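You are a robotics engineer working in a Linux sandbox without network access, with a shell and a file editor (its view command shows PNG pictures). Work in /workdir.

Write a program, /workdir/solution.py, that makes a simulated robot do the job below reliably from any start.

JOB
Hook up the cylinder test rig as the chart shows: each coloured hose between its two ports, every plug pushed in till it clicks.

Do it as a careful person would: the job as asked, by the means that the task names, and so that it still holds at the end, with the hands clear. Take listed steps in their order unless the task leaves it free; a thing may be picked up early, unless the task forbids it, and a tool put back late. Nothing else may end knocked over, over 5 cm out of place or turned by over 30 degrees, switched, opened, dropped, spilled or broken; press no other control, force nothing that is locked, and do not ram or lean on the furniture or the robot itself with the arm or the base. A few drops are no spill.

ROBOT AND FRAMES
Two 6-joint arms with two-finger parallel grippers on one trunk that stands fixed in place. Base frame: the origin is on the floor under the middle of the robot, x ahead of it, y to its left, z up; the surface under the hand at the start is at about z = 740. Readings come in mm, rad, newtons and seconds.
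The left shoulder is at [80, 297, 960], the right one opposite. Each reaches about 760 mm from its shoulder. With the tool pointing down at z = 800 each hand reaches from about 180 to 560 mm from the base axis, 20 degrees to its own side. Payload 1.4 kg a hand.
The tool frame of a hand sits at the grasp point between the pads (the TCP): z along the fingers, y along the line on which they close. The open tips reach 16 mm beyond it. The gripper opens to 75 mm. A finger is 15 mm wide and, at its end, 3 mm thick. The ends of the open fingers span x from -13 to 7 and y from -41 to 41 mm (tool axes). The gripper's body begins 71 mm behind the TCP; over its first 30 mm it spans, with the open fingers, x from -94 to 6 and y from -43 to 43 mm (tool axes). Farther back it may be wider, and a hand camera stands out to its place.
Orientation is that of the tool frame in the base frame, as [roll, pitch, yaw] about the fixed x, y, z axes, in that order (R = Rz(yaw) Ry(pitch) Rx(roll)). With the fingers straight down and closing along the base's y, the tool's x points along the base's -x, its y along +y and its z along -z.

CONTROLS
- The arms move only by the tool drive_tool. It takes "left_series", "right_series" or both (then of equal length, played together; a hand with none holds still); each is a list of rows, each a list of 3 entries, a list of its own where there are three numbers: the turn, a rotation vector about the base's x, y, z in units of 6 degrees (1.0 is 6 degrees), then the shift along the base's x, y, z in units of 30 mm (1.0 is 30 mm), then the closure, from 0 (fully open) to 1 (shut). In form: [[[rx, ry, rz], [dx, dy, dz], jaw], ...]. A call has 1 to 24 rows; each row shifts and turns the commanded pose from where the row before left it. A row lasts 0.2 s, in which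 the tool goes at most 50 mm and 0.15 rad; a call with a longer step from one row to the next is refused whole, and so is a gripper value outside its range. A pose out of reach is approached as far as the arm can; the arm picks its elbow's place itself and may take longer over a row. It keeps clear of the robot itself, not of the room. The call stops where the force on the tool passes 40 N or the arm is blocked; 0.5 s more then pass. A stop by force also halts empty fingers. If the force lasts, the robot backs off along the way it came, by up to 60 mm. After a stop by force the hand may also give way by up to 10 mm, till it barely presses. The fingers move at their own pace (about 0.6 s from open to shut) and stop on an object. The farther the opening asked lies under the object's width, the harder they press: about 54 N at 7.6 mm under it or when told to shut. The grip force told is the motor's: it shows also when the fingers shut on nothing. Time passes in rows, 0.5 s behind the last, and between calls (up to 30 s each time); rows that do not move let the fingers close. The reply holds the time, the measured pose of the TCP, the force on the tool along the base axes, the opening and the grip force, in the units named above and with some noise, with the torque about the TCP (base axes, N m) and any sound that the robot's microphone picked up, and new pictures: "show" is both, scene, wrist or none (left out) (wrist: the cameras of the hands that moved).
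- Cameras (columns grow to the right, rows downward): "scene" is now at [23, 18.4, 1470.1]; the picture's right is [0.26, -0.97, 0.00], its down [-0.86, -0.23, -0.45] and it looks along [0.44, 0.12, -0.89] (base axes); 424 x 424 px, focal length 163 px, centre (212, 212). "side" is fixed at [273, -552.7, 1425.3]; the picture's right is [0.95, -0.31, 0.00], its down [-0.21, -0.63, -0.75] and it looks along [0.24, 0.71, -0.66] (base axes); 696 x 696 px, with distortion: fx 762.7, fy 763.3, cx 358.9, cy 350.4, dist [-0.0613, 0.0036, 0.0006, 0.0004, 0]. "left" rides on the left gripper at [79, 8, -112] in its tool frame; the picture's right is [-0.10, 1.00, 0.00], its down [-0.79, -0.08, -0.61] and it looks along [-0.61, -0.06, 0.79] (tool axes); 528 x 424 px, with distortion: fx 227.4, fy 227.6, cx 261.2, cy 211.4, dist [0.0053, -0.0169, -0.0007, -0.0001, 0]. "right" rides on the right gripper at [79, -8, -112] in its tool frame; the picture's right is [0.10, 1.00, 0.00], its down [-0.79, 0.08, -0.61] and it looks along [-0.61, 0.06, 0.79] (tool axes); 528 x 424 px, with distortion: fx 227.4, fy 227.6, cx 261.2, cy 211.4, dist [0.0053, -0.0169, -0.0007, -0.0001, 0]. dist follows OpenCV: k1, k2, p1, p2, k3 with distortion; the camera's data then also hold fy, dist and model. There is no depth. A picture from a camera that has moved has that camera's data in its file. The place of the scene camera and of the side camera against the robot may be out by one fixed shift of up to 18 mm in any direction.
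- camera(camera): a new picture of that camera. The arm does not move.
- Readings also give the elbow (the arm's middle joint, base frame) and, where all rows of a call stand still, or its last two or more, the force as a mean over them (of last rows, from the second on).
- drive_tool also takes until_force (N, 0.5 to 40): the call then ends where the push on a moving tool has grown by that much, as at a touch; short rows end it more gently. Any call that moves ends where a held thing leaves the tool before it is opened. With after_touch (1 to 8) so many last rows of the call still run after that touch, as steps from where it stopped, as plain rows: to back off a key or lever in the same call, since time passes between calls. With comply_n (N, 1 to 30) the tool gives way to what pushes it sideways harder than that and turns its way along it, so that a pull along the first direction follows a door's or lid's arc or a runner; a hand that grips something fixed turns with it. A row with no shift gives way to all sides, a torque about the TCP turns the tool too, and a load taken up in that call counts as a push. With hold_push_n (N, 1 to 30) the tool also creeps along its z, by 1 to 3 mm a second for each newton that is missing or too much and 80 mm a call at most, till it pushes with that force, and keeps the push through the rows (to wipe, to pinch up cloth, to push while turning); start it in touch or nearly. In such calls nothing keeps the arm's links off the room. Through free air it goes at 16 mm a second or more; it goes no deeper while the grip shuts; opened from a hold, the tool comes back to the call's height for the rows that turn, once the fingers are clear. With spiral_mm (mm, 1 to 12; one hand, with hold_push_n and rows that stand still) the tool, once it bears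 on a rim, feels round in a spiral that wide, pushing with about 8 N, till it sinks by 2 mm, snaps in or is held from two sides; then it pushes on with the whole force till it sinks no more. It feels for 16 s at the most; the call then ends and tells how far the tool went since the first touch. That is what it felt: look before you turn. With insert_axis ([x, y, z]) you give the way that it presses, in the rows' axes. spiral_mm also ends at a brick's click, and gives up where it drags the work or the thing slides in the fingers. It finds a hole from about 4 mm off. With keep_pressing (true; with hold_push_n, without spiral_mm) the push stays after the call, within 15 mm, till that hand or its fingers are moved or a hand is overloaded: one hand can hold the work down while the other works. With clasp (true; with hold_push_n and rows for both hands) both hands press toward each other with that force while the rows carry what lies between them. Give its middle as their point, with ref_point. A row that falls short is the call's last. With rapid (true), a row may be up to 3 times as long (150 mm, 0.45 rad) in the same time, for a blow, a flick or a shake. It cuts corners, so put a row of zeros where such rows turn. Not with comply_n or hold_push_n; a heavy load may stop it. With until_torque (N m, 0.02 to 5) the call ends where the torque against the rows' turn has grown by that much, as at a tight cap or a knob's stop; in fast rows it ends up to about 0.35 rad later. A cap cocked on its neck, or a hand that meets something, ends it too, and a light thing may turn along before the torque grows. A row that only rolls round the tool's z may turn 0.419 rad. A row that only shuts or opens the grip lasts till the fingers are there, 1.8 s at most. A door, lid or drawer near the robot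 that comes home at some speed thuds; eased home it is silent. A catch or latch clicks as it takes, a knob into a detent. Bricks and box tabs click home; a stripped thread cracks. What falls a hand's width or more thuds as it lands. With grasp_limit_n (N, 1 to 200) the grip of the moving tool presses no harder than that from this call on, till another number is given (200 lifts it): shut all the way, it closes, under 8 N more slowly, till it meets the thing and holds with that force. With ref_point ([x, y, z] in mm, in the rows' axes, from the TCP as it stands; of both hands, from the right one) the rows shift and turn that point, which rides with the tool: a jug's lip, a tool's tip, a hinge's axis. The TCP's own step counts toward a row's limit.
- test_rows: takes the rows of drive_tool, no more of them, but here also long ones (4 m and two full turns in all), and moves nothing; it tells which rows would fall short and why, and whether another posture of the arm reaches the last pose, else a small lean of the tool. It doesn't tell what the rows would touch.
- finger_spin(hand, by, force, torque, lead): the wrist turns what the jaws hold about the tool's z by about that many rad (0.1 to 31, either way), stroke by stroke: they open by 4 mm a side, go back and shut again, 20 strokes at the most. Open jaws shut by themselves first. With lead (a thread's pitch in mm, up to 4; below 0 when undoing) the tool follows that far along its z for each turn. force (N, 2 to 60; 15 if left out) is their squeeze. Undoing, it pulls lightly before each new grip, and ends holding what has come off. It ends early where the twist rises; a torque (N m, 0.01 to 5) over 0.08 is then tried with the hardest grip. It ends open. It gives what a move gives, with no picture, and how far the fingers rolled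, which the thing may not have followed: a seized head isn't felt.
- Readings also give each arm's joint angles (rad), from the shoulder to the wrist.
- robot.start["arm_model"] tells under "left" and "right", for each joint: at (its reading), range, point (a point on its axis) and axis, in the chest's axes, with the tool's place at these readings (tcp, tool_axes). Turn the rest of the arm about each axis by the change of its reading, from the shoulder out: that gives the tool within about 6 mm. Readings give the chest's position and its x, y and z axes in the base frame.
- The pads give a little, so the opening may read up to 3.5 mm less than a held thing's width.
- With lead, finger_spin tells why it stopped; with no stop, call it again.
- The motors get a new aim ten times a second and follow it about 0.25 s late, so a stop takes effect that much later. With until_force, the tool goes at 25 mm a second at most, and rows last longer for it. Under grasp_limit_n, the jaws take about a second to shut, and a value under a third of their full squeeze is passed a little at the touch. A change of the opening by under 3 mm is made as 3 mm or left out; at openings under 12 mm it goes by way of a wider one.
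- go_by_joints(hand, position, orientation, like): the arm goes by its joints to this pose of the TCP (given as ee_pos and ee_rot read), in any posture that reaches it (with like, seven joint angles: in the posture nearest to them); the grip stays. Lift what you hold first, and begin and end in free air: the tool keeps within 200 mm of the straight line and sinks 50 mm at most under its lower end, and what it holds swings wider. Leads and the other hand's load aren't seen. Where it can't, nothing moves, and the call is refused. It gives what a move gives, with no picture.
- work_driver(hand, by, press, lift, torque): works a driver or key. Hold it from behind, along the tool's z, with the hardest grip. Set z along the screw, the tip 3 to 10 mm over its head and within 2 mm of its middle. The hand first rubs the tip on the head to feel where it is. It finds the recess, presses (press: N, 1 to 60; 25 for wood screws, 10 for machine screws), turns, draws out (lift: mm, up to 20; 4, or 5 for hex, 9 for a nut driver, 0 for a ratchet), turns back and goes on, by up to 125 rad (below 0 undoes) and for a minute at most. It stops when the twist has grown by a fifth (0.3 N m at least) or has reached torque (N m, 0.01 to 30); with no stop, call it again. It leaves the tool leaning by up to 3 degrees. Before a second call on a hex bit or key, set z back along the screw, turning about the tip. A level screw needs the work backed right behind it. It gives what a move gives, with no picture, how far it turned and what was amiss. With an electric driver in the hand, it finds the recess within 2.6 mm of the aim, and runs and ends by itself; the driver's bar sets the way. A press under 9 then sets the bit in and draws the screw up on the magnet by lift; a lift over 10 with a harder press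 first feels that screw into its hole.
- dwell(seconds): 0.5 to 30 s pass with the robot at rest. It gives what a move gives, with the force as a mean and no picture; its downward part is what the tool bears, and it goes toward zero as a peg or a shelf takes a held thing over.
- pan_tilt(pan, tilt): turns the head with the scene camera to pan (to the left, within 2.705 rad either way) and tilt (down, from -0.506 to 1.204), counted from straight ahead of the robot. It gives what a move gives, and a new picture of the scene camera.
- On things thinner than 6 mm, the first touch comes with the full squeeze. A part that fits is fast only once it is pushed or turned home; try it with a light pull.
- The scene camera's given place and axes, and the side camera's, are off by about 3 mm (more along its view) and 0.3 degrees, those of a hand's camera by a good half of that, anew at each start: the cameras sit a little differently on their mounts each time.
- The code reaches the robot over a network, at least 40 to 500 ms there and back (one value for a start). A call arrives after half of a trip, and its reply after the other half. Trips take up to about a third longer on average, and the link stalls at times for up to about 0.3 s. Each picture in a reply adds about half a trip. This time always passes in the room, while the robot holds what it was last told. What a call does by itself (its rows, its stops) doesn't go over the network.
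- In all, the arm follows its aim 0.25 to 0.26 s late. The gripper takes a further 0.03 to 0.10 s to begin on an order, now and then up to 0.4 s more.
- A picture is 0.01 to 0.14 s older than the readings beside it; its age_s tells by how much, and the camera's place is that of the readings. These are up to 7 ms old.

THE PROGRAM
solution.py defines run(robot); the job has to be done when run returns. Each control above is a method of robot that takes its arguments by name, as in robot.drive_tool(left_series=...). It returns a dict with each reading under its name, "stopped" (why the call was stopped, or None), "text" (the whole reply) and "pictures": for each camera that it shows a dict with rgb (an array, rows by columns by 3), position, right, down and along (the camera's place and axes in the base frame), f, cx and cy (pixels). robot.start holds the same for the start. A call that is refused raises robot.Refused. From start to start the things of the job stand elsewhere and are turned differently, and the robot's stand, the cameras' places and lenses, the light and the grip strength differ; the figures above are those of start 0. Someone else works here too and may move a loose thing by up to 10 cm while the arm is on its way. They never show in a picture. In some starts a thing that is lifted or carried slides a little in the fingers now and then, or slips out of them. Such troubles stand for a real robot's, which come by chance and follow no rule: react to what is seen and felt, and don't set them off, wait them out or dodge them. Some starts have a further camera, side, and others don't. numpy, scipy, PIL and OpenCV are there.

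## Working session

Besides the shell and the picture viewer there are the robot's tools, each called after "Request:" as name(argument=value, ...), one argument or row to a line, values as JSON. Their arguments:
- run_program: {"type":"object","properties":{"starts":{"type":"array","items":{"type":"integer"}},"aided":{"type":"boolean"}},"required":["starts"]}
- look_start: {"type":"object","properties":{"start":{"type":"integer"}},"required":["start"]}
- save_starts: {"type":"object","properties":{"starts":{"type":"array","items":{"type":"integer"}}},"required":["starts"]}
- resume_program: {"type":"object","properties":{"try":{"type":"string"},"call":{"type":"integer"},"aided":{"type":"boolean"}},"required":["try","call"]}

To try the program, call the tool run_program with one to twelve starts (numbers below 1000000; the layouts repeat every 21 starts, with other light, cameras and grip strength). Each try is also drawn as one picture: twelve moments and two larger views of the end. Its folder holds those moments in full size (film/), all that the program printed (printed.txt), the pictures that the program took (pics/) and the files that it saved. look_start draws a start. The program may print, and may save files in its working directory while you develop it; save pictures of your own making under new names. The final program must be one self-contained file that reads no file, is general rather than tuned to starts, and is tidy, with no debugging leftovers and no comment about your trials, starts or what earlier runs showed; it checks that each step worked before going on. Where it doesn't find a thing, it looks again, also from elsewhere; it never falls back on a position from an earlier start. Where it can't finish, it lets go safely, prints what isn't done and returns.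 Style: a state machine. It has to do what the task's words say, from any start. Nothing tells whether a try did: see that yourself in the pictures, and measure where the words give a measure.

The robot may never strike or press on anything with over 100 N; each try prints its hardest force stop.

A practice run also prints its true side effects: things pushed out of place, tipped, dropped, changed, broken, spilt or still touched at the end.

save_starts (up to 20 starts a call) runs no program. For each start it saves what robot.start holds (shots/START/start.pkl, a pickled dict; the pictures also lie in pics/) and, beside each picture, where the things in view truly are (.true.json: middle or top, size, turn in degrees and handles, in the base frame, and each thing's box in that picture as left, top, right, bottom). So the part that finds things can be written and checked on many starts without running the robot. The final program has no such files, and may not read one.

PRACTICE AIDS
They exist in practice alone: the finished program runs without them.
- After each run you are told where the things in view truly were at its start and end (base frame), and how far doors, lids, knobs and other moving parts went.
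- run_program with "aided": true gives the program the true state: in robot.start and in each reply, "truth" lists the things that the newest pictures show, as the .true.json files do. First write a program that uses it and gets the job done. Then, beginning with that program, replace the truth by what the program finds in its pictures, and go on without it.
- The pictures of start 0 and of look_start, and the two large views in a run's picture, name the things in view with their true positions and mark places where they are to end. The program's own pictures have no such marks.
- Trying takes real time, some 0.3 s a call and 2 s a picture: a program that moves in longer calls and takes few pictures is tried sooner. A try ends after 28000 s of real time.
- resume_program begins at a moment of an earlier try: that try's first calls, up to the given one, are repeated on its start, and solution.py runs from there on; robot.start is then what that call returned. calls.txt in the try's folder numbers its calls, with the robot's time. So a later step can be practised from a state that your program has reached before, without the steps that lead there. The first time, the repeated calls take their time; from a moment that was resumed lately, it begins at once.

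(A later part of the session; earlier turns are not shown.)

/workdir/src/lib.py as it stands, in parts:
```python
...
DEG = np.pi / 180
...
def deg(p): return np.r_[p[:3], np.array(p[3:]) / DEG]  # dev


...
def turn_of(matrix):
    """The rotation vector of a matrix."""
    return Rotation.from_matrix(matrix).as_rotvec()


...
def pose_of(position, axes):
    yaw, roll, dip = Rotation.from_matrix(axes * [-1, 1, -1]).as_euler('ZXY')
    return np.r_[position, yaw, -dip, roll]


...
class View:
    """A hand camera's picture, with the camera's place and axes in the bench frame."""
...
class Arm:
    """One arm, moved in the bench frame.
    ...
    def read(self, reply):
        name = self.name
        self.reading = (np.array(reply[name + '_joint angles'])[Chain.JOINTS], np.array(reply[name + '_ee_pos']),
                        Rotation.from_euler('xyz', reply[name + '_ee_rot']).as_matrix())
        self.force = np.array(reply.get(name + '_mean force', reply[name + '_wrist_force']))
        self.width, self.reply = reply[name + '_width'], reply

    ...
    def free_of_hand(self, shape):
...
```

Request:
run_program(
  starts=[2,3,4,5,7,8,9,10,16,17],
)

```text
start 2: the program ran to its end; ended at 99 s after 53 calls; force stops 0; side effects: none; picture: runs/016_start2/film.png
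truly, at the start (base frame, mm): red air hose middle [464.0, 155.0, 746.0]; red hose plug middle [419.0, 305.0, 747.0], turned -166.0 degrees; red hose plug middle [517.0, 8.0, 748.0], turned 40.0 degrees; yellow air hose middle [500.0, 66.0, 746.0]; yellow hose plug middle [501.0, 222.0, 748.0], turned 0.0 degrees; yellow hose plug middle [510.0, -90.0, 748.0], turned -177.0 degrees; green air hose middle [359.0, -126.0, 744.0]; green hose plug middle [342.0, 29.0, 747.0], turned -176.0 degrees; green hose plug middle [376.0, -281.0, 747.0], turned 6.0 degrees; blue air hose middle [472.0, -25.0, 744.0]; blue hose plug middle [426.0, 191.0, 747.0], turned 9.0 degrees; blue hose plug middle [519.0, -241.0, 747.0], turned 10.0 degrees; steel tyre middle [453.0, -370.0, 752.0], turned -90.0 degrees; teal mailer right inner wall middle [383.0, 406.0, 741.0], turned to 0.0 degrees (shut 90.0, open 0.0); flanged inner race middle [398.0, -450.0, 758.0], turned -90.0 degrees; teal mailer right wall top middle [383.0, 435.0, 741.0], turned to 0.0 degrees (shut 90.0, open 0.0)
truly, at the end (base frame, mm): red air hose middle [464.0, 155.0, 746.0]; red hose plug middle [419.0, 305.0, 747.0], turned -166.0 degrees; red hose plug middle [517.0, 8.0, 748.0], turned 40.0 degrees; yellow air hose middle [500.0, 66.0, 746.0]; yellow hose plug middle [501.0, 222.0, 748.0], turned 0.0 degrees; yellow hose plug middle [510.0, -90.0, 748.0], turned -177.0 degrees; green air hose middle [359.0, -126.0, 744.0]; green hose plug middle [342.0, 29.0, 747.0], turned -176.0 degrees; green hose plug middle [376.0, -281.0, 747.0], turned 6.0 degrees; blue air hose middle [472.0, -25.0, 744.0]; blue hose plug middle [426.0, 191.0, 747.0], turned 9.0 degrees; blue hose plug middle [519.0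, -241.0, 747.0], turned 10.0 degrees; teal mailer right front ear middle [301.0, 470.0, 741.0], turned to -0.0 degrees (shut 90.0, open 0.0); flanged inner race middle [398.0, -450.0, 758.0], turned -90.0 degrees; teal mailer right outer wall middle [383.0, 465.0, 741.0], turned to -0.0 degrees (shut 90.0, open 0.0); teal mailer front wall middle [300.0, 585.0, 741.0], turned to 0.0 degrees (shut 90.0, open 0.0)
truly, parts that move: teal mailer right inner wall turns from 90 (shut) to 0 (open) degrees: 0 at the start, 0 to 0 on the way, 0 at the end; teal mailer right wall top turns from 90 (shut) to 0 (open) degrees: 0 at the start, 0 to 0 on the way, 0 at the end; teal mailer right front ear turns from 90 (shut) to 0 (open) degrees: -0 at the start, -0 to -0 on the way, -0 at the end; teal mailer front wall turns from 90 (shut) to 0 (open) degrees: 0 at the start, 0 to 0 on the way, 0 at the end; teal mailer right outer wall turns from 90 (shut) to 0 (open) degrees: -0 at the start, -0 to -0 on the way, -0 at the end

start 3: the program ran to its end; ended at 98 s after 53 calls; force stops 0; side effects: none; picture: runs/016_start3/film.png
truly, at the start (base frame, mm): red air hose middle [296.0, 5.0, 744.0]; red hose plug middle [245.0, 153.0, 747.0], turned 13.0 degrees; red hose plug middle [348.0, -142.0, 747.0], turned 16.0 degrees; yellow air hose middle [403.0, -181.0, 747.0]; yellow hose plug middle [332.0, -43.0, 748.0], turned -154.0 degrees; yellow hose plug middle [455.0, -328.0, 747.0], turned 19.0 degrees; green air hose middle [256.0, -189.0, 744.0]; green hose plug middle [220.0, -38.0, 747.0], turned -169.0 degrees; green hose plug middle [292.0, -341.0, 747.0], turned 13.0 degrees; blue air hose middle [409.0, -148.0, 744.0]; blue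 hose plug middle [461.0, 67.0, 747.0], turned -16.0 degrees; blue hose plug middle [358.0, -363.0, 747.0], turned -26.0 degrees; steel tyre middle [403.0, -470.0, 752.0], turned -90.0 degrees; teal mailer right inner wall middle [333.0, 306.0, 741.0], turned to 0.0 degrees (shut 90.0, open 0.0); flanged inner race middle [348.0, -550.0, 758.0], turned -90.0 degrees; teal mailer right wall top middle [333.0, 335.0, 741.0], turned to 0.0 degrees (shut 90.0, open 0.0)
truly, at the end (base frame, mm): red air hose middle [296.0, 5.0, 744.0]; red hose plug middle [245.0, 153.0, 747.0], turned 13.0 degrees; red hose plug middle [348.0, -142.0, 747.0], turned 16.0 degrees; yellow air hose middle [403.0, -181.0, 747.0]; yellow hose plug middle [332.0, -43.0, 748.0], turned -154.0 degrees; yellow hose plug middle [455.0, -328.0, 747.0], turned 19.0 degrees; green air hose middle [256.0, -189.0, 744.0]; green hose plug middle [220.0, -38.0, 747.0], turned -169.0 degrees; green hose plug middle [292.0, -341.0, 747.0], turned 13.0 degrees; blue air hose middle [409.0, -148.0, 744.0]; blue hose plug middle [461.0, 67.0, 747.0], turned -16.0 degrees; blue hose plug middle [358.0, -363.0, 747.0], turned -26.0 degrees; teal mailer front wall middle [250.0, 485.0, 741.0], turned to 0.0 degrees (shut 90.0, open 0.0); teal mailer middle [333.0, 485.0, 741.0], turned -90.0 degrees; flanged inner race middle [348.0, -550.0, 758.0], turned -90.0 degrees; steel tyre middle [403.0, -470.0, 752.0], turned -90.0 degrees
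truly, parts that move: teal mailer right inner wall turns from 90 (shut) to 0 (open) degrees: 0 at the start, 0 to 0 on the way, 0 at the end; teal mailer right wall top turns from 90 (shut) to 0 (open) degrees: 0 at the start, 0 to 0 on the way, 0 at the end; teal mailer front wall turns from 90 (shut) to 0 (open) degrees: 0 at the start, 0 to 0 on the way, 0 at the end; teal mailer right front ear turns from 90 (shut) to 0 (open) degrees: -0 at the start, -0 to -0 on the way, -0 at the end; teal mailer right outer wall turns from 90 (shut) to 0 (open) degrees: -0 at the start, -0 to -0 on the way, -0 at the end

start 4: the program ran to its end; ended at 96 s after 53 calls; force stops 0; side effects: none; picture: runs/016_start4/film.png
truly, at the start (base frame, mm): red air hose middle [234.0, 77.0, 744.0]; red hose plug middle [270.0, 229.0, 747.0], turned -13.0 degrees; red hose plug middle [199.0, -75.0, 747.0], turned -12.0 degrees; yellow air hose middle [415.0, 101.0, 744.0]; yellow hose plug middle [417.0, 256.0, 747.0], turned -1.0 degrees; yellow hose plug middle [413.0, -56.0, 747.0], turned 179.0 degrees; green air hose middle [266.0, -59.0, 744.0]; green hose plug middle [256.0, 97.0, 747.0], turned -179.0 degrees; green hose plug middle [276.0, -214.0, 747.0], turned 4.0 degrees; blue air hose middle [347.0, 66.0, 744.0]; blue hose plug middle [377.0, 285.0, 747.0], turned -8.0 degrees; blue hose plug middle [318.0, -153.0, 747.0], turned -8.0 degrees; teal mailer right inner wall middle [283.0, 456.0, 741.0], turned to 0.0 degrees (shut 90.0, open 0.0); teal mailer right wall top middle [283.0, 485.0, 741.0], turned to 0.0 degrees (shut 90.0, open 0.0); steel tyre middle [353.0, -320.0, 752.0], turned -90.0 degrees; teal mailer right outer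 wall middle [283.0, 515.0, 741.0], turned to -0.0 degrees (shut 90.0, open 0.0)
truly, at the end (base frame, mm): red air hose middle [234.0, 77.0, 744.0]; red hose plug middle [270.0, 229.0, 747.0], turned -13.0 degrees; red hose plug middle [199.0, -75.0, 747.0], turned -12.0 degrees; yellow air hose middle [415.0, 101.0, 744.0]; yellow hose plug middle [417.0, 256.0, 747.0], turned -1.0 degrees; yellow hose plug middle [413.0, -56.0, 747.0], turned 179.0 degrees; green air hose middle [266.0, -59.0, 744.0]; green hose plug middle [256.0, 97.0, 747.0], turned -179.0 degrees; green hose plug middle [276.0, -214.0, 747.0], turned 4.0 degrees; blue air hose middle [347.0, 66.0, 744.0]; blue hose plug middle [377.0, 285.0, 747.0], turned -8.0 degrees; blue hose plug middle [318.0, -153.0, 747.0], turned -8.0 degrees; teal mailer right wall top middle [283.0, 485.0, 741.0], turned to 0.0 degrees (shut 90.0, open 0.0); teal mailer right inner wall middle [283.0, 456.0, 741.0], turned to 0.0 degrees (shut 90.0, open 0.0); teal mailer right outer wall middle [283.0, 515.0, 741.0], turned to -0.0 degrees (shut 90.0, open 0.0); flanged inner race middle [298.0, -400.0, 758.0], turned -90.0 degrees
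truly, parts that move: teal mailer right inner wall turns from 90 (shut) to 0 (open) degrees: 0 at the start, 0 to 0 on the way, 0 at the end; teal mailer right wall top turns from 90 (shut) to 0 (open) degrees: 0 at the start, 0 to 0 on the way, 0 at the end; teal mailer right outer wall turns from 90 (shut) to 0 (open) degrees: -0 at the start, -0 to -0 on the way, -0 at the end; teal mailer right front ear turns from 90 (shut) to 0 (open) degrees: -0 at the start, -0 to -0 on the way, -0 at the end

start 5: the program ran to its end; ended at 101 s after 53 calls; force stops 0; side effects: none; picture: runs/016_start5/film.png
truly, at the start (base frame, mm): red air hose middle [380.0, 21.0, 744.0]; red hose plug middle [357.0, 175.0, 747.0], turned -173.0 degrees; red hose plug middle [415.0, -132.0, 747.0], turned 16.0 degrees; yellow air hose middle [491.0, -13.0, 744.0]; yellow hose plug middle [471.0, 141.0, 747.0], turned 7.0 degrees; yellow hose plug middle [510.0, -168.0, 747.0], turned -173.0 degrees; green air hose middle [456.0, -142.0, 744.0]; green hose plug middle [441.0, 14.0, 747.0], turned -179.0 degrees; green hose plug middle [471.0, -297.0, 747.0], turned 6.0 degrees; blue air hose middle [379.0, -109.0, 746.0]; blue hose plug middle [446.0, 99.0, 748.0], turned -18.0 degrees; blue hose plug middle [356.0, -327.0, 747.0], turned -178.0 degrees; teal mailer right inner wall middle [383.0, 356.0, 741.0], turned to 0.0 degrees (shut 90.0, open 0.0); teal mailer right wall top middle [383.0, 385.0, 741.0], turned to 0.0 degrees (shut 90.0, open 0.0); teal mailer right front ear middle [301.0, 420.0, 741.0], turned to -0.0 degrees (shut 90.0, open 0.0); teal mailer right outer wall middle [383.0, 415.0, 741.0], turned to -0.0 degrees (shut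 90.0, open 0.0)
truly, at the end (base frame, mm): red air hose middle [380.0, 21.0, 744.0]; red hose plug middle [357.0, 175.0, 747.0], turned -173.0 degrees; red hose plug middle [415.0, -132.0, 747.0], turned 16.0 degrees; yellow air hose middle [491.0, -13.0, 744.0]; yellow hose plug middle [471.0, 141.0, 747.0], turned 7.0 degrees; yellow hose plug middle [510.0, -168.0, 747.0], turned -173.0 degrees; green air hose middle [456.0, -142.0, 744.0]; green hose plug middle [441.0, 14.0, 747.0], turned -179.0 degrees; green hose plug middle [471.0, -297.0, 747.0], turned 6.0 degrees; blue air hose middle [379.0, -109.0, 746.0]; blue hose plug middle [446.0, 99.0, 748.0], turned -18.0 degrees; blue hose plug middle [356.0, -327.0, 747.0], turned -178.0 degrees; teal mailer front wall middle [300.0, 535.0, 741.0], turned to 0.0 degrees (shut 90.0, open 0.0); teal mailer right front ear middle [301.0, 420.0, 741.0], turned to -0.0 degrees (shut 90.0, open 0.0); flanged inner race middle [398.0, -500.0, 758.0], turned -90.0 degrees; teal mailer middle [383.0, 535.0, 741.0], turned -90.0 degrees
truly, parts that move: teal mailer right inner wall turns from 90 (shut) to 0 (open) degrees: 0 at the start, 0 to 0 on the way, 0 at the end; teal mailer right wall top turns from 90 (shut) to 0 (open) degrees: 0 at the start, 0 to 0 on the way, 0 at the end; teal mailer right front ear turns from 90 (shut) to 0 (open) degrees: -0 at the start, -0 to -0 on the way, -0 at the end; teal mailer right outer wall turns from 90 (shut) to 0 (open) degrees: -0 at the start, -0 to -0 on the way, -0 at the end; teal mailer front wall turns from 90 (shut) to 0 (open) degrees: 0 at the start, 0 to 0 on the way, 0 at the end

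start 7: the program ran to its end; ended at 108 s after 55 calls; force stops 0; side effects: none; picture: runs/016_start7/film.png
truly, at the start (base frame, mm): red air hose middle [472.0, 46.0, 744.0]; red hose plug middle [473.0, 202.0, 747.0], turned 0.0 degrees; red hose plug middle [472.0, -110.0, 747.0], turned 1.0 degrees; yellow air hose middle [383.0, -64.0, 744.0]; yellow hose plug middle [427.0, 85.0, 747.0], turned -17.0 degrees; yellow hose plug middle [339.0, -214.0, 747.0], turned 163.0 degrees; green air hose middle [257.0, 12.0, 744.0]; green hose plug middle [283.0, 166.0, 747.0], turned 168.0 degrees; green hose plug middle [231.0, -142.0, 747.0], turned -9.0 degrees; blue air hose middle [338.0, -61.0, 744.0]; blue hose plug middle [375.0, 157.0, 747.0], turned -10.0 degrees; blue hose plug middle [300.0, -279.0, 747.0], turned -10.0 degrees; teal mailer right inner wall middle [333.0, 406.0, 741.0], turned to 0.0 degrees (shut 90.0, open 0.0); steel tyre middle [403.0, -370.0, 752.0], turned -90.0 degrees; teal mailer right wall top middle [333.0, 435.0, 741.0], turned to 0.0 degrees (shut 90.0, open 0.0); teal mailer right outer wall middle [333.0, 465.0, 741.0], turned to -0.0 degrees (shut 90.0, open 0.0)
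truly, at the end (base frame, mm): red air hose middle [472.0, 46.0, 744.0]; red hose plug middle [473.0, 202.0, 747.0], turned 0.0 degrees; red hose plug middle [472.0, -110.0, 747.0], turned 1.0 degrees; yellow air hose middle [383.0, -64.0, 744.0]; yellow hose plug middle [427.0, 85.0, 747.0], turned -17.0 degrees; yellow hose plug middle [339.0, -214.0, 747.0], turned 163.0 degrees; green air hose middle [257.0, 12.0, 744.0]; green hose plug middle [283.0, 166.0, 747.0], turned 168.0 degrees; green hose plug middle [231.0, -142.0, 747.0], turned -9.0 degrees; blue air hose middle [338.0, -61.0, 744.0]; blue hose plug middle [375.0, 157.0, 747.0], turned -10.0 degrees; blue hose plug middle [300.0, -279.0, 747.0], turned -10.0 degrees; teal mailer right front ear middle [251.0, 470.0, 741.0], turned to -0.0 degrees (shut 90.0, open 0.0); flanged inner race middle [348.0, -450.0, 758.0], turned -90.0 degrees; teal mailer right outer wall middle [333.0, 465.0, 741.0], turned to -0.0 degrees (shut 90.0, open 0.0); teal mailer right wall top middle [333.0, 435.0, 741.0], turned to 0.0 degrees (shut 90.0, open 0.0)
truly, parts that move: teal mailer right inner wall turns from 90 (shut) to 0 (open) degrees: 0 at the start, 0 to 0 on the way, 0 at the end; teal mailer right wall top turns from 90 (shut) to 0 (open) degrees: 0 at the start, 0 to 0 on the way, 0 at the end; teal mailer right outer wall turns from 90 (shut) to 0 (open) degrees: -0 at the start, -0 to -0 on the way, -0 at the end; teal mailer right front ear turns from 90 (shut) to 0 (open) degrees: -0 at the start, -0 to -0 on the way, -0 at the end

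start 8: the program ran to its end; ended at 99 s after 53 calls; force stops 0; side effects: none; picture: runs/016_start8/film.png
truly, at the start (base frame, mm): red air hose middle [232.0, 107.0, 744.0]; red hose plug middle [271.0, 259.0, 747.0], turned -15.0 degrees; red hose plug middle [194.0, -44.0, 747.0], turned -19.0 degrees; yellow air hose middle [389.0, 159.0, 746.0]; yellow hose plug middle [411.0, 314.0, 747.0], turned 172.0 degrees; yellow hose plug middle [358.0, 7.0, 748.0], turned 3.0 degrees; green air hose middle [188.0, 33.0, 744.0]; green hose plug middle [207.0, 187.0, 747.0], turned -8.0 degrees; green hose plug middle [168.0, -122.0, 747.0], turned -9.0 degrees; blue air hose middle [358.0, 118.0, 744.0]; blue hose plug middle [305.0, 332.0, 747.0], turned 13.0 degrees; blue hose plug middle [412.0, -97.0, 747.0], turned -163.0 degrees; steel tyre middle [353.0, -320.0, 752.0], turned -90.0 degrees; teal mailer right inner wall middle [283.0, 456.0, 741.0], turned to 0.0 degrees (shut 90.0, open 0.0); teal mailer right wall top middle [283.0, 485.0, 741.0], turned to 0.0 degrees (shut 90.0, open 0.0); flanged inner race middle [298.0, -400.0, 758.0], turned -90.0 degrees
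truly, at the end (base frame, mm): red air hose middle [232.0, 107.0, 744.0]; red hose plug middle [271.0, 259.0, 747.0], turned -15.0 degrees; red hose plug middle [194.0, -44.0, 747.0], turned -19.0 degrees; yellow air hose middle [389.0, 159.0, 746.0]; yellow hose plug middle [411.0, 314.0, 747.0], turned 172.0 degrees; yellow hose plug middle [358.0, 7.0, 748.0], turned 3.0 degrees; green air hose middle [188.0, 33.0, 744.0]; green hose plug middle [207.0, 187.0, 747.0], turned -8.0 degrees; green hose plug middle [168.0, -122.0, 747.0], turned -9.0 degrees; blue air hose middle [358.0, 118.0, 744.0]; blue hose plug middle [305.0, 332.0, 747.0], turned 13.0 degrees; blue hose plug middle [412.0, -97.0, 747.0], turned -163.0 degrees; teal mailer right wall top middle [283.0, 485.0, 741.0], turned to 0.0 degrees (shut 90.0, open 0.0); teal mailer right outer wall middle [283.0, 515.0, 741.0], turned to -0.0 degrees (shut 90.0, open 0.0); teal mailer right inner wall middle [283.0, 456.0, 741.0], turned to 0.0 degrees (shut 90.0, open 0.0); flanged inner race middle [298.0, -400.0, 758.0], turned -90.0 degrees
truly, parts that move: teal mailer right inner wall turns from 90 (shut) to 0 (open) degrees: 0 at the start, 0 to 0 on the way, 0 at the end; teal mailer right wall top turns from 90 (shut) to 0 (open) degrees: 0 at the start, 0 to 0 on the way, 0 at the end; teal mailer right outer wall turns from 90 (shut) to 0 (open) degrees: -0 at the start, -0 to -0 on the way, -0 at the end; teal mailer right back ear turns from 90 (shut) to 0 (open) degrees: 0 at the start, 0 to 0 on the way, 0 at the end

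start 9: the program ran to its end; ended at 122 s after 53 calls; force stops 0; side effects: none; picture: runs/016_start9/film.png
truly, at the start (base frame, mm): red air hose middle [374.0, 38.0, 744.0]; red hose plug middle [359.0, 193.0, 747.0], turned 6.0 degrees; red hose plug middle [389.0, -117.0, 747.0], turned 7.0 degrees; yellow air hose middle [468.0, 58.0, 746.0]; yellow hose plug middle [476.0, 214.0, 747.0], turned 177.0 degrees; yellow hose plug middle [449.0, -96.0, 748.0], turned 8.0 degrees; green air hose middle [302.0, 15.0, 744.0]; green hose plug middle [285.0, 170.0, 747.0], turned -176.0 degrees; green hose plug middle [318.0, -140.0, 747.0], turned 6.0 degrees; blue air hose middle [462.0, -53.0, 744.0]; blue hose plug middle [410.0, 162.0, 747.0], turned 13.0 degrees; blue hose plug middle [510.0, -269.0, 747.0], turned -162.0 degrees; teal mailer right inner wall middle [383.0, 406.0, 741.0], turned to 0.0 degrees (shut 90.0, open 0.0); teal mailer right wall top middle [383.0, 435.0, 741.0], turned to 0.0 degrees (shut 90.0, open 0.0); teal mailer right front ear middle [301.0, 470.0, 741.0], turned to -0.0 degrees (shut 90.0, open 0.0); teal mailer right outer wall middle [383.0, 465.0, 741.0], turned to -0.0 degrees (shut 90.0, open 0.0)
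truly, at the end (base frame, mm): red air hose middle [374.0, 38.0, 744.0]; red hose plug middle [359.0, 193.0, 747.0], turned 6.0 degrees; red hose plug middle [389.0, -117.0, 747.0], turned 7.0 degrees; yellow air hose middle [468.0, 58.0, 746.0]; yellow hose plug middle [476.0, 214.0, 747.0], turned 177.0 degrees; yellow hose plug middle [449.0, -96.0, 748.0], turned 8.0 degrees; green air hose middle [302.0, 15.0, 744.0]; green hose plug middle [285.0, 170.0, 747.0], turned -176.0 degrees; green hose plug middle [318.0, -140.0, 747.0], turned 6.0 degrees; blue air hose middle [462.0, -53.0, 744.0]; blue hose plug middle [410.0, 162.0, 747.0], turned 13.0 degrees; blue hose plug middle [510.0, -269.0, 747.0], turned -162.0 degrees; teal mailer right front ear middle [301.0, 470.0, 741.0], turned to -0.0 degrees (shut 90.0, open 0.0); teal mailer front wall middle [300.0, 585.0, 741.0], turned to 0.0 degrees (shut 90.0, open 0.0); flanged inner race middle [398.0, -450.0, 758.0], turned -90.0 degrees; teal mailer right outer wall middle [383.0, 465.0, 741.0], turned to -0.0 degrees (shut 90.0, open 0.0)
truly, parts that move: teal mailer right inner wall turns from 90 (shut) to 0 (open) degrees: 0 at the start, 0 to 0 on the way, 0 at the end; teal mailer right wall top turns from 90 (shut) to 0 (open) degrees: 0 at the start, 0 to 0 on the way, 0 at the end; teal mailer right front ear turns from 90 (shut) to 0 (open) degrees: -0 at the start, -0 to -0 on the way, -0 at the end; teal mailer right outer wall turns from 90 (shut) to 0 (open) degrees: -0 at the start, -0 to -0 on the way, -0 at the end; teal mailer front wall turns from 90 (shut) to 0 (open) degrees: 0 at the start, 0 to 0 on the way, 0 at the end

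start 10: the program ran to its end; ended at 98 s after 52 calls; force stops 0; side effects: none; picture: runs/016_start10/film.png
truly, at the start (base frame, mm): red air hose middle [397.0, 29.0, 744.0]; red hose plug middle [433.0, 180.0, 747.0], turned -13.0 degrees; red hose plug middle [360.0, -123.0, 747.0], turned -12.0 degrees; yellow air hose middle [481.0, -164.0, 744.0]; yellow hose plug middle [478.0, -8.0, 747.0], turned 1.0 degrees; yellow hose plug middle [485.0, -320.0, 747.0], turned -180.0 degrees; green air hose middle [289.0, -96.0, 744.0]; green hose plug middle [307.0, 59.0, 747.0], turned 171.0 degrees; green hose plug middle [271.0, -251.0, 747.0], turned -6.0 degrees; blue air hose middle [441.0, -80.0, 744.0]; blue hose plug middle [506.0, 132.0, 747.0], turned -18.0 degrees; blue hose plug middle [376.0, -291.0, 747.0], turned -18.0 degrees; teal mailer right inner wall middle [383.0, 306.0, 741.0], turned to 0.0 degrees (shut 90.0, open 0.0); teal mailer right wall top middle [383.0, 335.0, 741.0], turned to 0.0 degrees (shut 90.0, open 0.0); steel tyre middle [453.0, -470.0, 752.0], turned -90.0 degrees; teal mailer right front ear middle [301.0, 370.0, 741.0], turned to -0.0 degrees (shut 90.0, open 0.0)
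truly, at the end (base frame, mm): red air hose middle [397.0, 29.0, 744.0]; red hose plug middle [433.0, 180.0, 747.0], turned -13.0 degrees; red hose plug middle [360.0, -123.0, 747.0], turned -12.0 degrees; yellow air hose middle [481.0, -164.0, 744.0]; yellow hose plug middle [478.0, -8.0, 747.0], turned 1.0 degrees; yellow hose plug middle [485.0, -320.0, 747.0], turned -180.0 degrees; green air hose middle [289.0, -96.0, 744.0]; green hose plug middle [307.0, 59.0, 747.0], turned 171.0 degrees; green hose plug middle [271.0, -251.0, 747.0], turned -6.0 degrees; blue air hose middle [441.0, -80.0, 744.0]; blue hose plug middle [506.0, 132.0, 747.0], turned -18.0 degrees; blue hose plug middle [376.0, -291.0, 747.0], turned -18.0 degrees; teal mailer front wall middle [300.0, 485.0, 741.0], turned to 0.0 degrees (shut 90.0, open 0.0); teal mailer middle [383.0, 485.0, 741.0], turned -90.0 degrees; teal mailer left front ear middle [301.0, 600.0, 741.0], turned to -0.0 degrees (shut 90.0, open 0.0); flanged inner race middle [398.0, -550.0, 758.0], turned -90.0 degrees
truly, parts that move: teal mailer right inner wall turns from 90 (shut) to 0 (open) degrees: 0 at the start, 0 to 0 on the way, 0 at the end; teal mailer right wall top turns from 90 (shut) to 0 (open) degrees: 0 at the start, 0 to 0 on the way, 0 at the end; teal mailer right front ear turns from 90 (shut) to 0 (open) degrees: -0 at the start, -0 to -0 on the way, -0 at the end; teal mailer front wall turns from 90 (shut) to 0 (open) degrees: 0 at the start, 0 to 0 on the way, 0 at the end; teal mailer left outer wall turns from 90 (shut) to 0 (open) degrees: -0 at the start, -0 to -0 on the way, -0 at the end; teal mailer right outer wall turns from 90 (shut) to 0 (open) degrees: -0 at the start, -0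 to -0 on the way, -0 at the end; teal mailer left front ear turns from 90 (shut) to 0 (open) degrees: -0 at the start, -0 to -0 on the way, -0 at the end

start 16: the program ran to its end; ended at 106 s after 53 calls; force stops 0; side effects: none; picture: runs/016_start16/film.png
truly, at the start (base frame, mm): red air hose middle [415.0, 126.0, 746.0]; red hose plug middle [451.0, 278.0, 747.0], turned 166.0 degrees; red hose plug middle [369.0, -23.0, 748.0], turned -1.0 degrees; yellow air hose middle [481.0, -8.0, 744.0]; yellow hose plug middle [487.0, 148.0, 747.0], turned -2.0 degrees; yellow hose plug middle [475.0, -164.0, 747.0], turned 177.0 degrees; green air hose middle [295.0, -94.0, 744.0]; green hose plug middle [326.0, 59.0, 747.0], turned 166.0 degrees; green hose plug middle [265.0, -247.0, 747.0], turned -11.0 degrees; blue air hose middle [408.0, 2.0, 744.0]; blue hose plug middle [381.0, 221.0, 747.0], turned -172.0 degrees; blue hose plug middle [439.0, -217.0, 747.0], turned 7.0 degrees; teal mailer right inner wall middle [383.0, 356.0, 741.0], turned to 0.0 degrees (shut 90.0, open 0.0); teal mailer right wall top middle [383.0, 385.0, 741.0], turned to 0.0 degrees (shut 90.0, open 0.0); teal mailer right front ear middle [301.0, 420.0, 741.0], turned to -0.0 degrees (shut 90.0, open 0.0); teal mailer right outer wall middle [383.0, 415.0, 741.0], turned to -0.0 degrees (shut 90.0, open 0.0)
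truly, at the end (base frame, mm): red air hose middle [415.0, 126.0, 746.0]; red hose plug middle [451.0, 278.0, 747.0], turned 166.0 degrees; red hose plug middle [369.0, -23.0, 748.0], turned -1.0 degrees; yellow air hose middle [481.0, -8.0, 744.0]; yellow hose plug middle [487.0, 148.0, 747.0], turned -2.0 degrees; yellow hose plug middle [475.0, -164.0, 747.0], turned 177.0 degrees; green air hose middle [295.0, -94.0, 744.0]; green hose plug middle [326.0, 59.0, 747.0], turned 166.0 degrees; green hose plug middle [265.0, -247.0, 747.0], turned -11.0 degrees; blue air hose middle [408.0, 2.0, 744.0]; blue hose plug middle [381.0, 221.0, 747.0], turned -172.0 degrees; blue hose plug middle [439.0, -217.0, 747.0], turned 7.0 degrees; teal mailer front wall middle [300.0, 535.0, 741.0], turned to 0.0 degrees (shut 90.0, open 0.0); teal mailer right front ear middle [301.0, 420.0, 741.0], turned to -0.0 degrees (shut 90.0, open 0.0); teal mailer middle [383.0, 535.0, 741.0], turned -90.0 degrees; flanged inner race middle [398.0, -500.0, 758.0], turned -90.0 degrees
truly, parts that move: teal mailer right inner wall turns from 90 (shut) to 0 (open) degrees: 0 at the start, 0 to 0 on the way, 0 at the end; teal mailer right wall top turns from 90 (shut) to 0 (open) degrees: 0 at the start, 0 to 0 on the way, 0 at the end; teal mailer right front ear turns from 90 (shut) to 0 (open) degrees: -0 at the start, -0 to -0 on the way, -0 at the end; teal mailer right outer wall turns from 90 (shut) to 0 (open) degrees: -0 at the start, -0 to -0 on the way, -0 at the end; teal mailer front wall turns from 90 (shut) to 0 (open) degrees: 0 at the start, 0 to 0 on the way, 0 at the end

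start 17: the program ran to its end; ended at 98 s after 52 calls; force stops 0; side effects: none; picture: runs/016_start17/film.png
truly, at the start (base frame, mm): red air hose middle [390.0, 223.0, 744.0]; red hose plug middle [405.0, 379.0, 747.0], turned -5.0 degrees; red hose plug middle [376.0, 68.0, 747.0], turned -4.0 degrees; yellow air hose middle [497.0, 186.0, 744.0]; yellow hose plug middle [515.0, 341.0, 747.0], turned -7.0 degrees; yellow hose plug middle [479.0, 31.0, 747.0], turned 172.0 degrees; green air hose middle [312.0, 112.0, 744.0]; green hose plug middle [329.0, 267.0, 747.0], turned 172.0 degrees; green hose plug middle [296.0, -43.0, 747.0], turned -6.0 degrees; blue air hose middle [458.0, 28.0, 744.0]; blue hose plug middle [424.0, 246.0, 747.0], turned 8.0 degrees; blue hose plug middle [493.0, -190.0, 747.0], turned 8.0 degrees; steel tyre middle [453.0, -270.0, 752.0], turned -90.0 degrees; teal mailer right inner wall middle [383.0, 506.0, 741.0], turned to 0.0 degrees (shut 90.0, open 0.0); flanged inner race middle [398.0, -350.0, 758.0], turned -90.0 degrees; teal mailer right wall top middle [383.0, 535.0, 741.0], turned to 0.0 degrees (shut 90.0, open 0.0)
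truly, at the end (base frame, mm): red air hose middle [390.0, 223.0, 744.0]; red hose plug middle [405.0, 379.0, 747.0], turned -5.0 degrees; red hose plug middle [376.0, 68.0, 747.0], turned -4.0 degrees; yellow air hose middle [497.0, 186.0, 744.0]; yellow hose plug middle [515.0, 341.0, 747.0], turned -7.0 degrees; yellow hose plug middle [479.0, 31.0, 747.0], turned 172.0 degrees; green air hose middle [312.0, 112.0, 744.0]; green hose plug middle [329.0, 267.0, 747.0], turned 172.0 degrees; green hose plug middle [296.0, -43.0, 747.0], turned -6.0 degrees; blue air hose middle [458.0, 28.0, 744.0]; blue hose plug middle [424.0, 246.0, 747.0], turned 8.0 degrees; blue hose plug middle [493.0, -190.0, 747.0], turned 8.0 degrees; teal mailer right front ear middle [301.0, 570.0, 741.0], turned to -0.0 degrees (shut 90.0, open 0.0); teal mailer right inner wall middle [383.0, 506.0, 741.0], turned to 0.0 degrees (shut 90.0, open 0.0); teal mailer right wall top middle [383.0, 535.0, 741.0], turned to 0.0 degrees (shut 90.0, open 0.0); teal mailer right outer wall middle [383.0, 565.0, 741.0], turned to -0.0 degrees (shut 90.0, open 0.0)
truly, parts that move: teal mailer right inner wall turns from 90 (shut) to 0 (open) degrees: 0 at the start, 0 to 0 on the way, 0 at the end; teal mailer right wall top turns from 90 (shut) to 0 (open) degrees: 0 at the start, 0 to 0 on the way, 0 at the end; teal mailer right front ear turns from 90 (shut) to 0 (open) degrees: -0 at the start, -0 to -0 on the way, -0 at the end; teal mailer right outer wall turns from 90 (shut) to 0 (open) degrees: -0 at the start, -0 to -0 on the way, -0 at the end; teal mailer front wall turns from 90 (shut) to 0 (open) degrees: 0 at the start, 0 to 0 on the way, 0 at the end
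```

```bash
mkdir -p /workdir/w && cd /workdir/w && cat > off.py <<'E'
import sys; sys.path.insert(0,'/workdir/src')
from lib import *
import lib, glob
np.set_printoptions(precision=1,suppress=True,linewidth=190)
ORI={0:(490,96),1:(540,46),2:(540,-4),3:(490,-104),4:(440,46),5:(540,-54),6:(490,-4),7:(490,-4),8:(440,46),9:(540,-4),10:(540,-104),11:(490,-4),12:(490,-4),13:(490,46),14:(490,96),15:(540,-104),16:(540,-54),17:(540,96),18:(540,96),19:(490,-54),20:(440,-54)}
class Fake:
    def __init__(s,st): s.start=st
def load(run):
    log=pickle.load(open(glob.glob('/workdir/runs/'+run)[0]+'/log.pkl','rb')); rb=Fake(log[0]); arms={h:Arm(rb,h) for h in ('left','right')}; out=[]
    for r in log[1:]:
        if 'view' in r:
            d=r['view']; a=arms[d['h']]; a.read(r); a.fit=d['fit']; rgb=r['pictures'][a.name]['rgb']
            v=View(rgb,a.lens,d['place'],d['axes'],a.free_of_hand(rgb.shape[:2])); v.__dict__.update(d); v.reading=a.reading; v.reply=r; v.arm=a; v.width=a.width; out.append(v)
    return arms,out
def grid(ims,cols,f='v.png'):
    ims=list(ims)
    while len(ims)%cols: ims.append(np.zeros_like(ims[0]))
    cv2.imwrite(f,np.vstack([np.hstack(ims[i:i+cols]) for i in range(0,len(ims),cols)]))
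E
cat > c1.py <<'E'
from off import *
D=[]
for run in ['015_start0']+['016_start%d'%i for i in (2,3,4,5,7,8,9,10,16,17)]:
    n=int(run.split('start')[1]); arms,V=load(run); o=np.r_[ORI[n],740.]
    for h,a in arms.items():
        S=[(v.reading,v.place,v.axes,v.told) for v in V if v.h==h]; D.append((n,h,a.chain,a.mount,a.mount_axes,o,S))
        print(n,h,len(S),'fit',a.fit[:6]/DEG,a.fit[6:9]-o,'%.1f'%(a.fit[9]/DEG),a.fit[10:13])
        if n in (0,5):
            for (q,p,R),pl,ax,_ in S:
                T=ax@a.mount_axes.T; tp=pl+o-T@a.mount
                print('    ',deg(pose_of(p,R)).round(),'dp',tp-p,'tool',R.T@(tp-p),'rot base',turn_of(T@R.T)/DEG,'tool',turn_of(R.T@T)/DEG)
pickle.dump(D,open('cal.pkl','wb'))
E
python3 c1.py; grep -c "no lock" ../runs/016*/out.txt
```

```text
0 left 12 fit [-0.   0.3  1.   3.1 -2.1 -1.9] [-24.9  -4.6   0.3] -1.0 [ 1.   0.1 -1.2]
     [318. 111. 906.  -1.  30.   0.] dp [ 3.9 11.1 -9.9] tool [ 1.6 11.2 10.5] rot base [ 2.4  4.6 -1.5] tool [-1.3  4.6  2.5]
     [368.  32. 870.  21.  28.  -4.] dp [  5.5  14.2 -10.4] tool [-4.4 12.1 13.2] rot base [ 2.7  4.9 -1.1] tool [-3.4  3.7  2.7]
     [372. 278. 850. -28.  38.   2.] dp [  1.4  -1.9 -10.7] tool [ 4.8 -1.5  9.7] rot base [-0.8  3.6 -1.5] tool [ 2.9  2.8 -0.2]
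     [302. 319. 929.   0.  -0.   2.] dp [ 2.6 -4.6 -0.1] tool [-2.6 -4.6 -0.1] rot base [-2.4  3.8 -0.8] tool [2.3 3.8 1. ]
     [297. 149. 931.   0.   1.   0.] dp [4.3 5.9 0.1] tool [-4.3  5.9 -0.1] rot base [ 0.5  4.6 -0.7] tool [-0.5  4.6  0.7]
     [336. 194. 860. -58.  32.   3.] dp [ 2.7  3.3 -8.4] tool [5.7 3.6 6.7] rot base [ 0.1  4.  -1.5] tool [ 3.7  2.1 -0.4]
     [369. 153. 817. -88.  29.   4.] dp [ 3.7  5.7 -6. ] tool [7.9 3.5 2.7] rot base [-0.1  4.  -0.7] tool [ 3.8 -0.1 -1.3]
     [ 337.  194.  810. -114.   27.  -12.] dp [ 5.4  0.8 -0.9] tool [ 2.6  4.7 -1.4] rot base [-1.6  3.4 -0. ] tool [ 2.5 -2.8 -0.6]
     [385. 151. 841.  -0.  34. -21.] dp [  1.9   6.  -12.7] tool [ 3.9 10.2  9.1] rot base [ 1.   4.2 -1.7] tool [-0.7  4.5  0.6]
     [365.  82. 820.  55.  31.  -6.] dp [ 5.  12.3 -8.2] tool [-7.1  3.8 13.4] rot base [ 2.1  5.3 -0.1] tool [-4.8  1.3  2.8]
     [397. 222. 810.  32.  34.  -3.] dp [ -0.6   4.5 -11.1] tool [ 4.6  4.6 10.1] rot base [ 0.5  5.  -1.2] tool [-2.   4.   2.6]
     [406. 139. 813.   2.  35.  -2.] dp [  2.3  10.1 -12.1] tool [ 4.5 10.4 11.2] rot base [ 1.6  4.6 -1.5] tool [-0.7  4.6  2.1]
0 right 12 fit [-0.   0.3  0.7  0.4  0.1  3.1] [-8.1  3.2 -0.2] -0.0 [-0.7  1.8 -1.3]
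     [ 317. -111.  904.    1.   29.   -0.] dp [ 5.4 -3.6 -2.9] tool [-3.3 -3.6  5.2] rot base [ 0.8  1.6 -2.5] tool [0.5 1.6 2.6]
     [352. 144. 863. -16.  26.   1.] dp [ 6.9 -3.4 -4.5] tool [-4.9 -1.5  7.3] rot base [ 0.1  0.6 -2.8] tool [1.3 0.6 2.5]
     [364. -83. 843.  32.  36.  -2.] dp [ 0.4 -4.1 -4.4] tool [ 4.1 -3.5  2.6] rot base [ 0.6  2.3 -2.6] tool [0.1 1.8 3. ]
     [ 297. -123.  932.    4.   -3.    0.] dp [ 5.9 -1.4 -1.8] tool [-5.9 -1.8  1.5] rot base [-0.8  1.2 -2.8] tool [0.6 1.2 2.8]
     [295.  39. 934.   4.  -3.   1.] dp [ 6.1 -2.8 -2. ] tool [-6.1 -3.2  1.6] rot base [-1.2  0.9 -2.9] tool [1.  0.9 3. ]
     [335.  -1. 854.  62.  31.  -2.] dp [ 0.8 -6.2 -5.2] tool [ 7.1 -3.5  2. ] rot base [-0.5  2.6 -2.5] tool [-0.5  1.7  3.2]
     [369.  43. 818.  92.  31.  -3.] dp [-1.4 -8.1 -4.2] tool [ 9.   1.9 -0.6] rot base [-1.2  2.7 -2.8] tool [-1.   1.3  3.7]
     [339.   3. 815. 118.  30.  12.] dp [-0.3 -8.7 -2.7] tool [ 8.3  3.6 -0.8] rot base [-2.4  1.7 -2.5] tool [-0.9  0.8  3.7]
     [386.  42. 837.   4.  32.  20.] dp [ 3.3 -4.8 -4.7] tool [-1.  -6.3  3.9] rot base [ 0.4  2.  -2.6] tool [1.2 0.9 2.9]
     [361.  96. 815. -52.  29.   1.] dp [ 9.8 -4.6 -4.4] tool [-6.2  4.7  8.6] rot base [ 0.  -0.7 -2.8] tool [ 0.9 -0.4  2.7]
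     [393. -29. 805. -28.  30.  -1.] dp [ 5.  -5.1 -4.4] tool [-3.6 -2.1  7.3] rot base [ 0.4  0.3 -2.9] tool [1.3 0.5 2.6]
     [405.  50. 809.   2.  31.  -1.] dp [ 4.1 -5.7 -4.8] tool [-0.8 -5.8  6.2] rot base [ 0.4  0.9 -3. ] tool [1.1 0.9 2.8]
2 left 12 fit [-0.   0.4  0.2 -0.4  0.2  0.6] [-2.3 -0.2 -0.1] -0.0 [-4.2 -1.   0.3]
2 right 12 fit [ 0.   0.7  0.3  2.2  0.1 -2.9] [-14.   -0.8   0.1] -0.1 [ 2.1  1.9 -3.1]
3 left 12 fit [0.  0.4 0.3 2.1 1.2 4.4] [-11.6   0.2   0.2] 0.1 [ 1.5 -0.1 -3.6]
3 right 12 fit [ 0.   0.   0.7 -0.3  1.9 -2.6] [-4.  -6.5 -0.2] -0.7 [-0.1  1.4 -3.6]
4 left 12 fit [ 0.   0.2  0.7 -0.5  1.6  2.8] [-3.6  2.9 -0. ] 0.3 [ 0.2 -0.5 -3.4]
4 right 12 fit [-0.   0.4  0.5  0.9 -0.7  2.5] [-11.5   4.8   0.1] 0.4 [ 0.1  3.3 -1.3]
5 left 12 fit [-0.   0.5  0.4 -0.9 -1.3 -3.6] [-3.9 -2.9 -0.4] -0.5 [-2.   0.1 -2.5]
     [338.  59. 891.   0.  41.  -0.] dp [ 0.9  1.3 -1.1] tool [0.  1.3 1.4] rot base [ 1.6  0.7 -2.9] tool [0.7 0.7 3.2]
     [ 425. -103.  863.   22.   26.   -2.] dp [ 1.2  0.8 -4.6] tool [0.7 0.4 4.7] rot base [ 0.8  1.7 -2.9] tool [0.  1.3 3.2]
     [417. 126. 844. -26.  34.  -1.] dp [ 2.1  0.9 -0.1] tool [-1.1  1.7  0.9] rot base [ 0.8 -0.7 -3.2] tool [ 1.  -0.2  3.2]
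     [350. 167. 934.   3.  -4.   2.] dp [ 4.5 -1.4  0.1] tool [-4.4 -1.6 -0.4] rot base [-1.5 -0.  -3. ] tool [ 1.3 -0.   3.1]
     [346.   7. 936.   3.  -4.   1.] dp [ 4.6 -0.3 -0.8] tool [-4.6 -0.5  0.5] rot base [-1.2  0.9 -2.8] tool [0.9 0.9 2.9]
     [384.  48. 852. -56.  29.  -1.] dp [ 2.7 -0.8 -0.8] tool [-1.5  1.8  1.7] rot base [ 0.1 -0.6 -3.4] tool [ 1.2 -0.2  3.3]
     [418.   6. 816. -86.  29.  -0.] dp [ 2.6 -2.2 -0.2] tool [-2.   2.5  1.3] rot base [-0.4 -0.8 -3. ] tool [ 0.8 -0.5  3. ]
     [ 388.   49.  815. -112.   28.  -16.] dp [ 4.6 -4.1 -2.7] tool [-1.3  6.3  1.9] rot base [-2.8 -1.  -2.3] tool [-0.4 -1.5  3.4]
     [438.   4. 834.   3.  29. -21.] dp [ 1.1  3.6 -2.4] tool [-0.6  4.1  1.5] rot base [ 1.  -0.  -3.2] tool [0.6 1.  3.1]
     [423. -55. 819.  57.  31.  -3.] dp [ 1.8  1.  -5.7] tool [ 1.4 -0.7  5.8] rot base [ 0.2  2.2 -1.9] tool [-0.7  1.1  2.6]
     [451.  78. 804.  33.  31.  -1.] dp [-1.2  1.4 -3.1] tool [1.8 1.9 2.5] rot base [ 0.5  1.4 -2.8] tool [0.5 1.  3. ]
     [459.  -3. 808.   4.  31.  -0.] dp [ 1.5  3.2 -2.8] tool [-0.   3.1  3.2] rot base [ 0.9  0.7 -3. ] tool [0.7 0.7 3.1]
5 right 12 fit [ 0.   0.3  0.4 -1.8 -0.6  0.8] [ 1.5  4.3 -0.4] 0.2 [-2.7 -1.6 -3. ]
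     [338. -61. 888.   1.  41.  -1.] dp [-0.2 -0.2  2.5] tool [-1.5 -0.2 -2. ] rot base [ 1.6 -0.7 -0.4] tool [-0.9 -0.7  1.4]
     [419.  -3. 860. -19.  25.  -1.] dp [ 0.6 -0.2 -0.3] tool [-0.4  0.1  0.6] rot base [ 1.3 -0.6 -0.7] tool [-1.  -0.1  1.3]
     [ 416. -231.  837.   30.   33.   -0.] dp [ 3.6 -1.9  4.4] tool [-4.2 -3.5 -2.5] rot base [ 1.2 -0.5 -0.6] tool [-0.3 -1.   0.9]
     [ 347. -271.  932.    1.   -6.   -0.] dp [ 8.8 -0.7 -0.2] tool [-8.7 -0.9 -0.6] rot base [ 0.9 -1.1 -0.9] tool [-0.9 -1.1  0.8]
     [ 348. -114.  935.    1.   -5.   -1.] dp [ 6.  -0.9 -0.4] tool [-6.  -1.  -0.1] rot base [ 1.  -0.9 -1. ] tool [-1.  -0.9  1. ]
     [ 385. -156.  851.   60.   29.   -0.] dp [3.5 0.4 3.6] tool [-3.5 -2.9 -2.1] rot base [ 1.2 -0.4 -0.5] tool [-0.  -1.2  0.6]
     [ 420. -115.  813.   90.   29.   -0.] dp [ 2.7 -0.5  3.1] tool [-1.  -2.7 -3. ] rot base [ 0.6 -0.1 -1.2] tool [ 0.7 -0.6  1. ]
     [ 389. -150.  816.  115.   30.   15.] dp [ 2.9  1.1 -1.1] tool [ 0.3 -3.3  0.1] rot base [ 0.4 -0.9 -1.1] tool [ 1.4 -0.2  0.4]
     [ 435. -115.  827.    0.   29.   18.] dp [ 1.1 -3.7  2.7] tool [-2.8 -2.7 -2.7] rot base [ 1.2 -0.7 -0.8] tool [-0.8 -1.   1. ]
     [417. -53. 815. -54.  30.  -1.] dp [ 1.4 -2.  -1.4] tool [-1.5 -0.   2.4] rot base [ 1.4 -0.9 -1.3] tool [-0.7  0.6  1.9]
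     [ 447. -185.  801.  -30.   30.   -2.] dp [ 0.9 -2.8  1.6] tool [-2.7 -2.1 -0.2] rot base [ 1.2 -1.  -0.9] tool [-0.9 -0.2  1.5]
     [ 456. -105.  802.    0.   29.   -2.] dp [ 1.5 -2.5  1.9] tool [-2.1 -2.6 -0.9] rot base [ 1.4 -1.  -0.9] tool [-0.8 -1.   1.4]
7 left 12 fit [-0.   0.6  0.2 -1.3  0.5 -0.7] [ 0.9 -0.2 -0.4] -0.4 [ 0.8 -0.2 -6. ]
7 right 11 fit [-0.   0.7  0.5  2.7 -0.6 -0.7] [-18.4   2.5   0.1] -0.0 [-1.4  0.5 -1. ]
8 left 12 fit [-0.   0.5  0.5  1.4 -2.6  2.1] [-16.1  -8.1   0.1] -0.8 [ 1.1  0.9 -1.9]
8 right 12 fit [-0.   0.4  0.6  0.3  0.5  2.2] [-5.8  2.7  0. ] -0.2 [-0.5  1.4 -3.9]
9 left 12 fit [ 0.   0.1  0.5 -2.2  1.   3.7] [ 5.4  0.9 -0.3] 0.1 [-0.  -1.1 -4.6]
9 right 12 fit [-0.   0.9 -0.3  0.  -0.4 -0.6] [-3.7  2.7  0. ] 0.2 [-0.9  2.9 -3.1]
10 left 11 fit [-0.   0.6  0.4  0.  -3.   1.9] [-12.4 -12.7  -0.1] -1.2 [ 0.6 -0.5 -1.5]
10 right 12 fit [ 0.   0.2  0.6  0.9  1.1 -4.5] [-8.7 -5.6 -0. ] -0.4 [-2.4  1.2 -1.5]
16 left 12 fit [-0.   1.1 -0.1  3.3 -2.3 -0.2] [-20.6  -7.9   0.4] -0.8 [-0.8  1.2 -0.6]
16 right 12 fit [-0.   0.4  0.4 -2.2 -2.5  0.5] [ 0.6 10.9 -0.3] 0.7 [-0.9  1.3 -4.6]
17 left 12 fit [ 0.   0.5  0.2  0.5 -0.6  4.1] [-7.3 -4.7  0.1] -0.2 [-0.3  0.9 -0.2]
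17 right 11 fit [-0.   1.1  0.2  0.9  0.4  1.4] [-9.7  3.9 -0.4] 0.4 [-0.6  1.1 -4.8]
../runs/016_start10/out.txt:0
../runs/016_start16/out.txt:0
../runs/016_start17/out.txt:0
../runs/016_start2/out.txt:0
../runs/016_start3/out.txt:0
../runs/016_start4/out.txt:0
../runs/016_start5/out.txt:0
../runs/016_start7/out.txt:2
../runs/016_start8/out.txt:0
../runs/016_start9/out.txt:0
```

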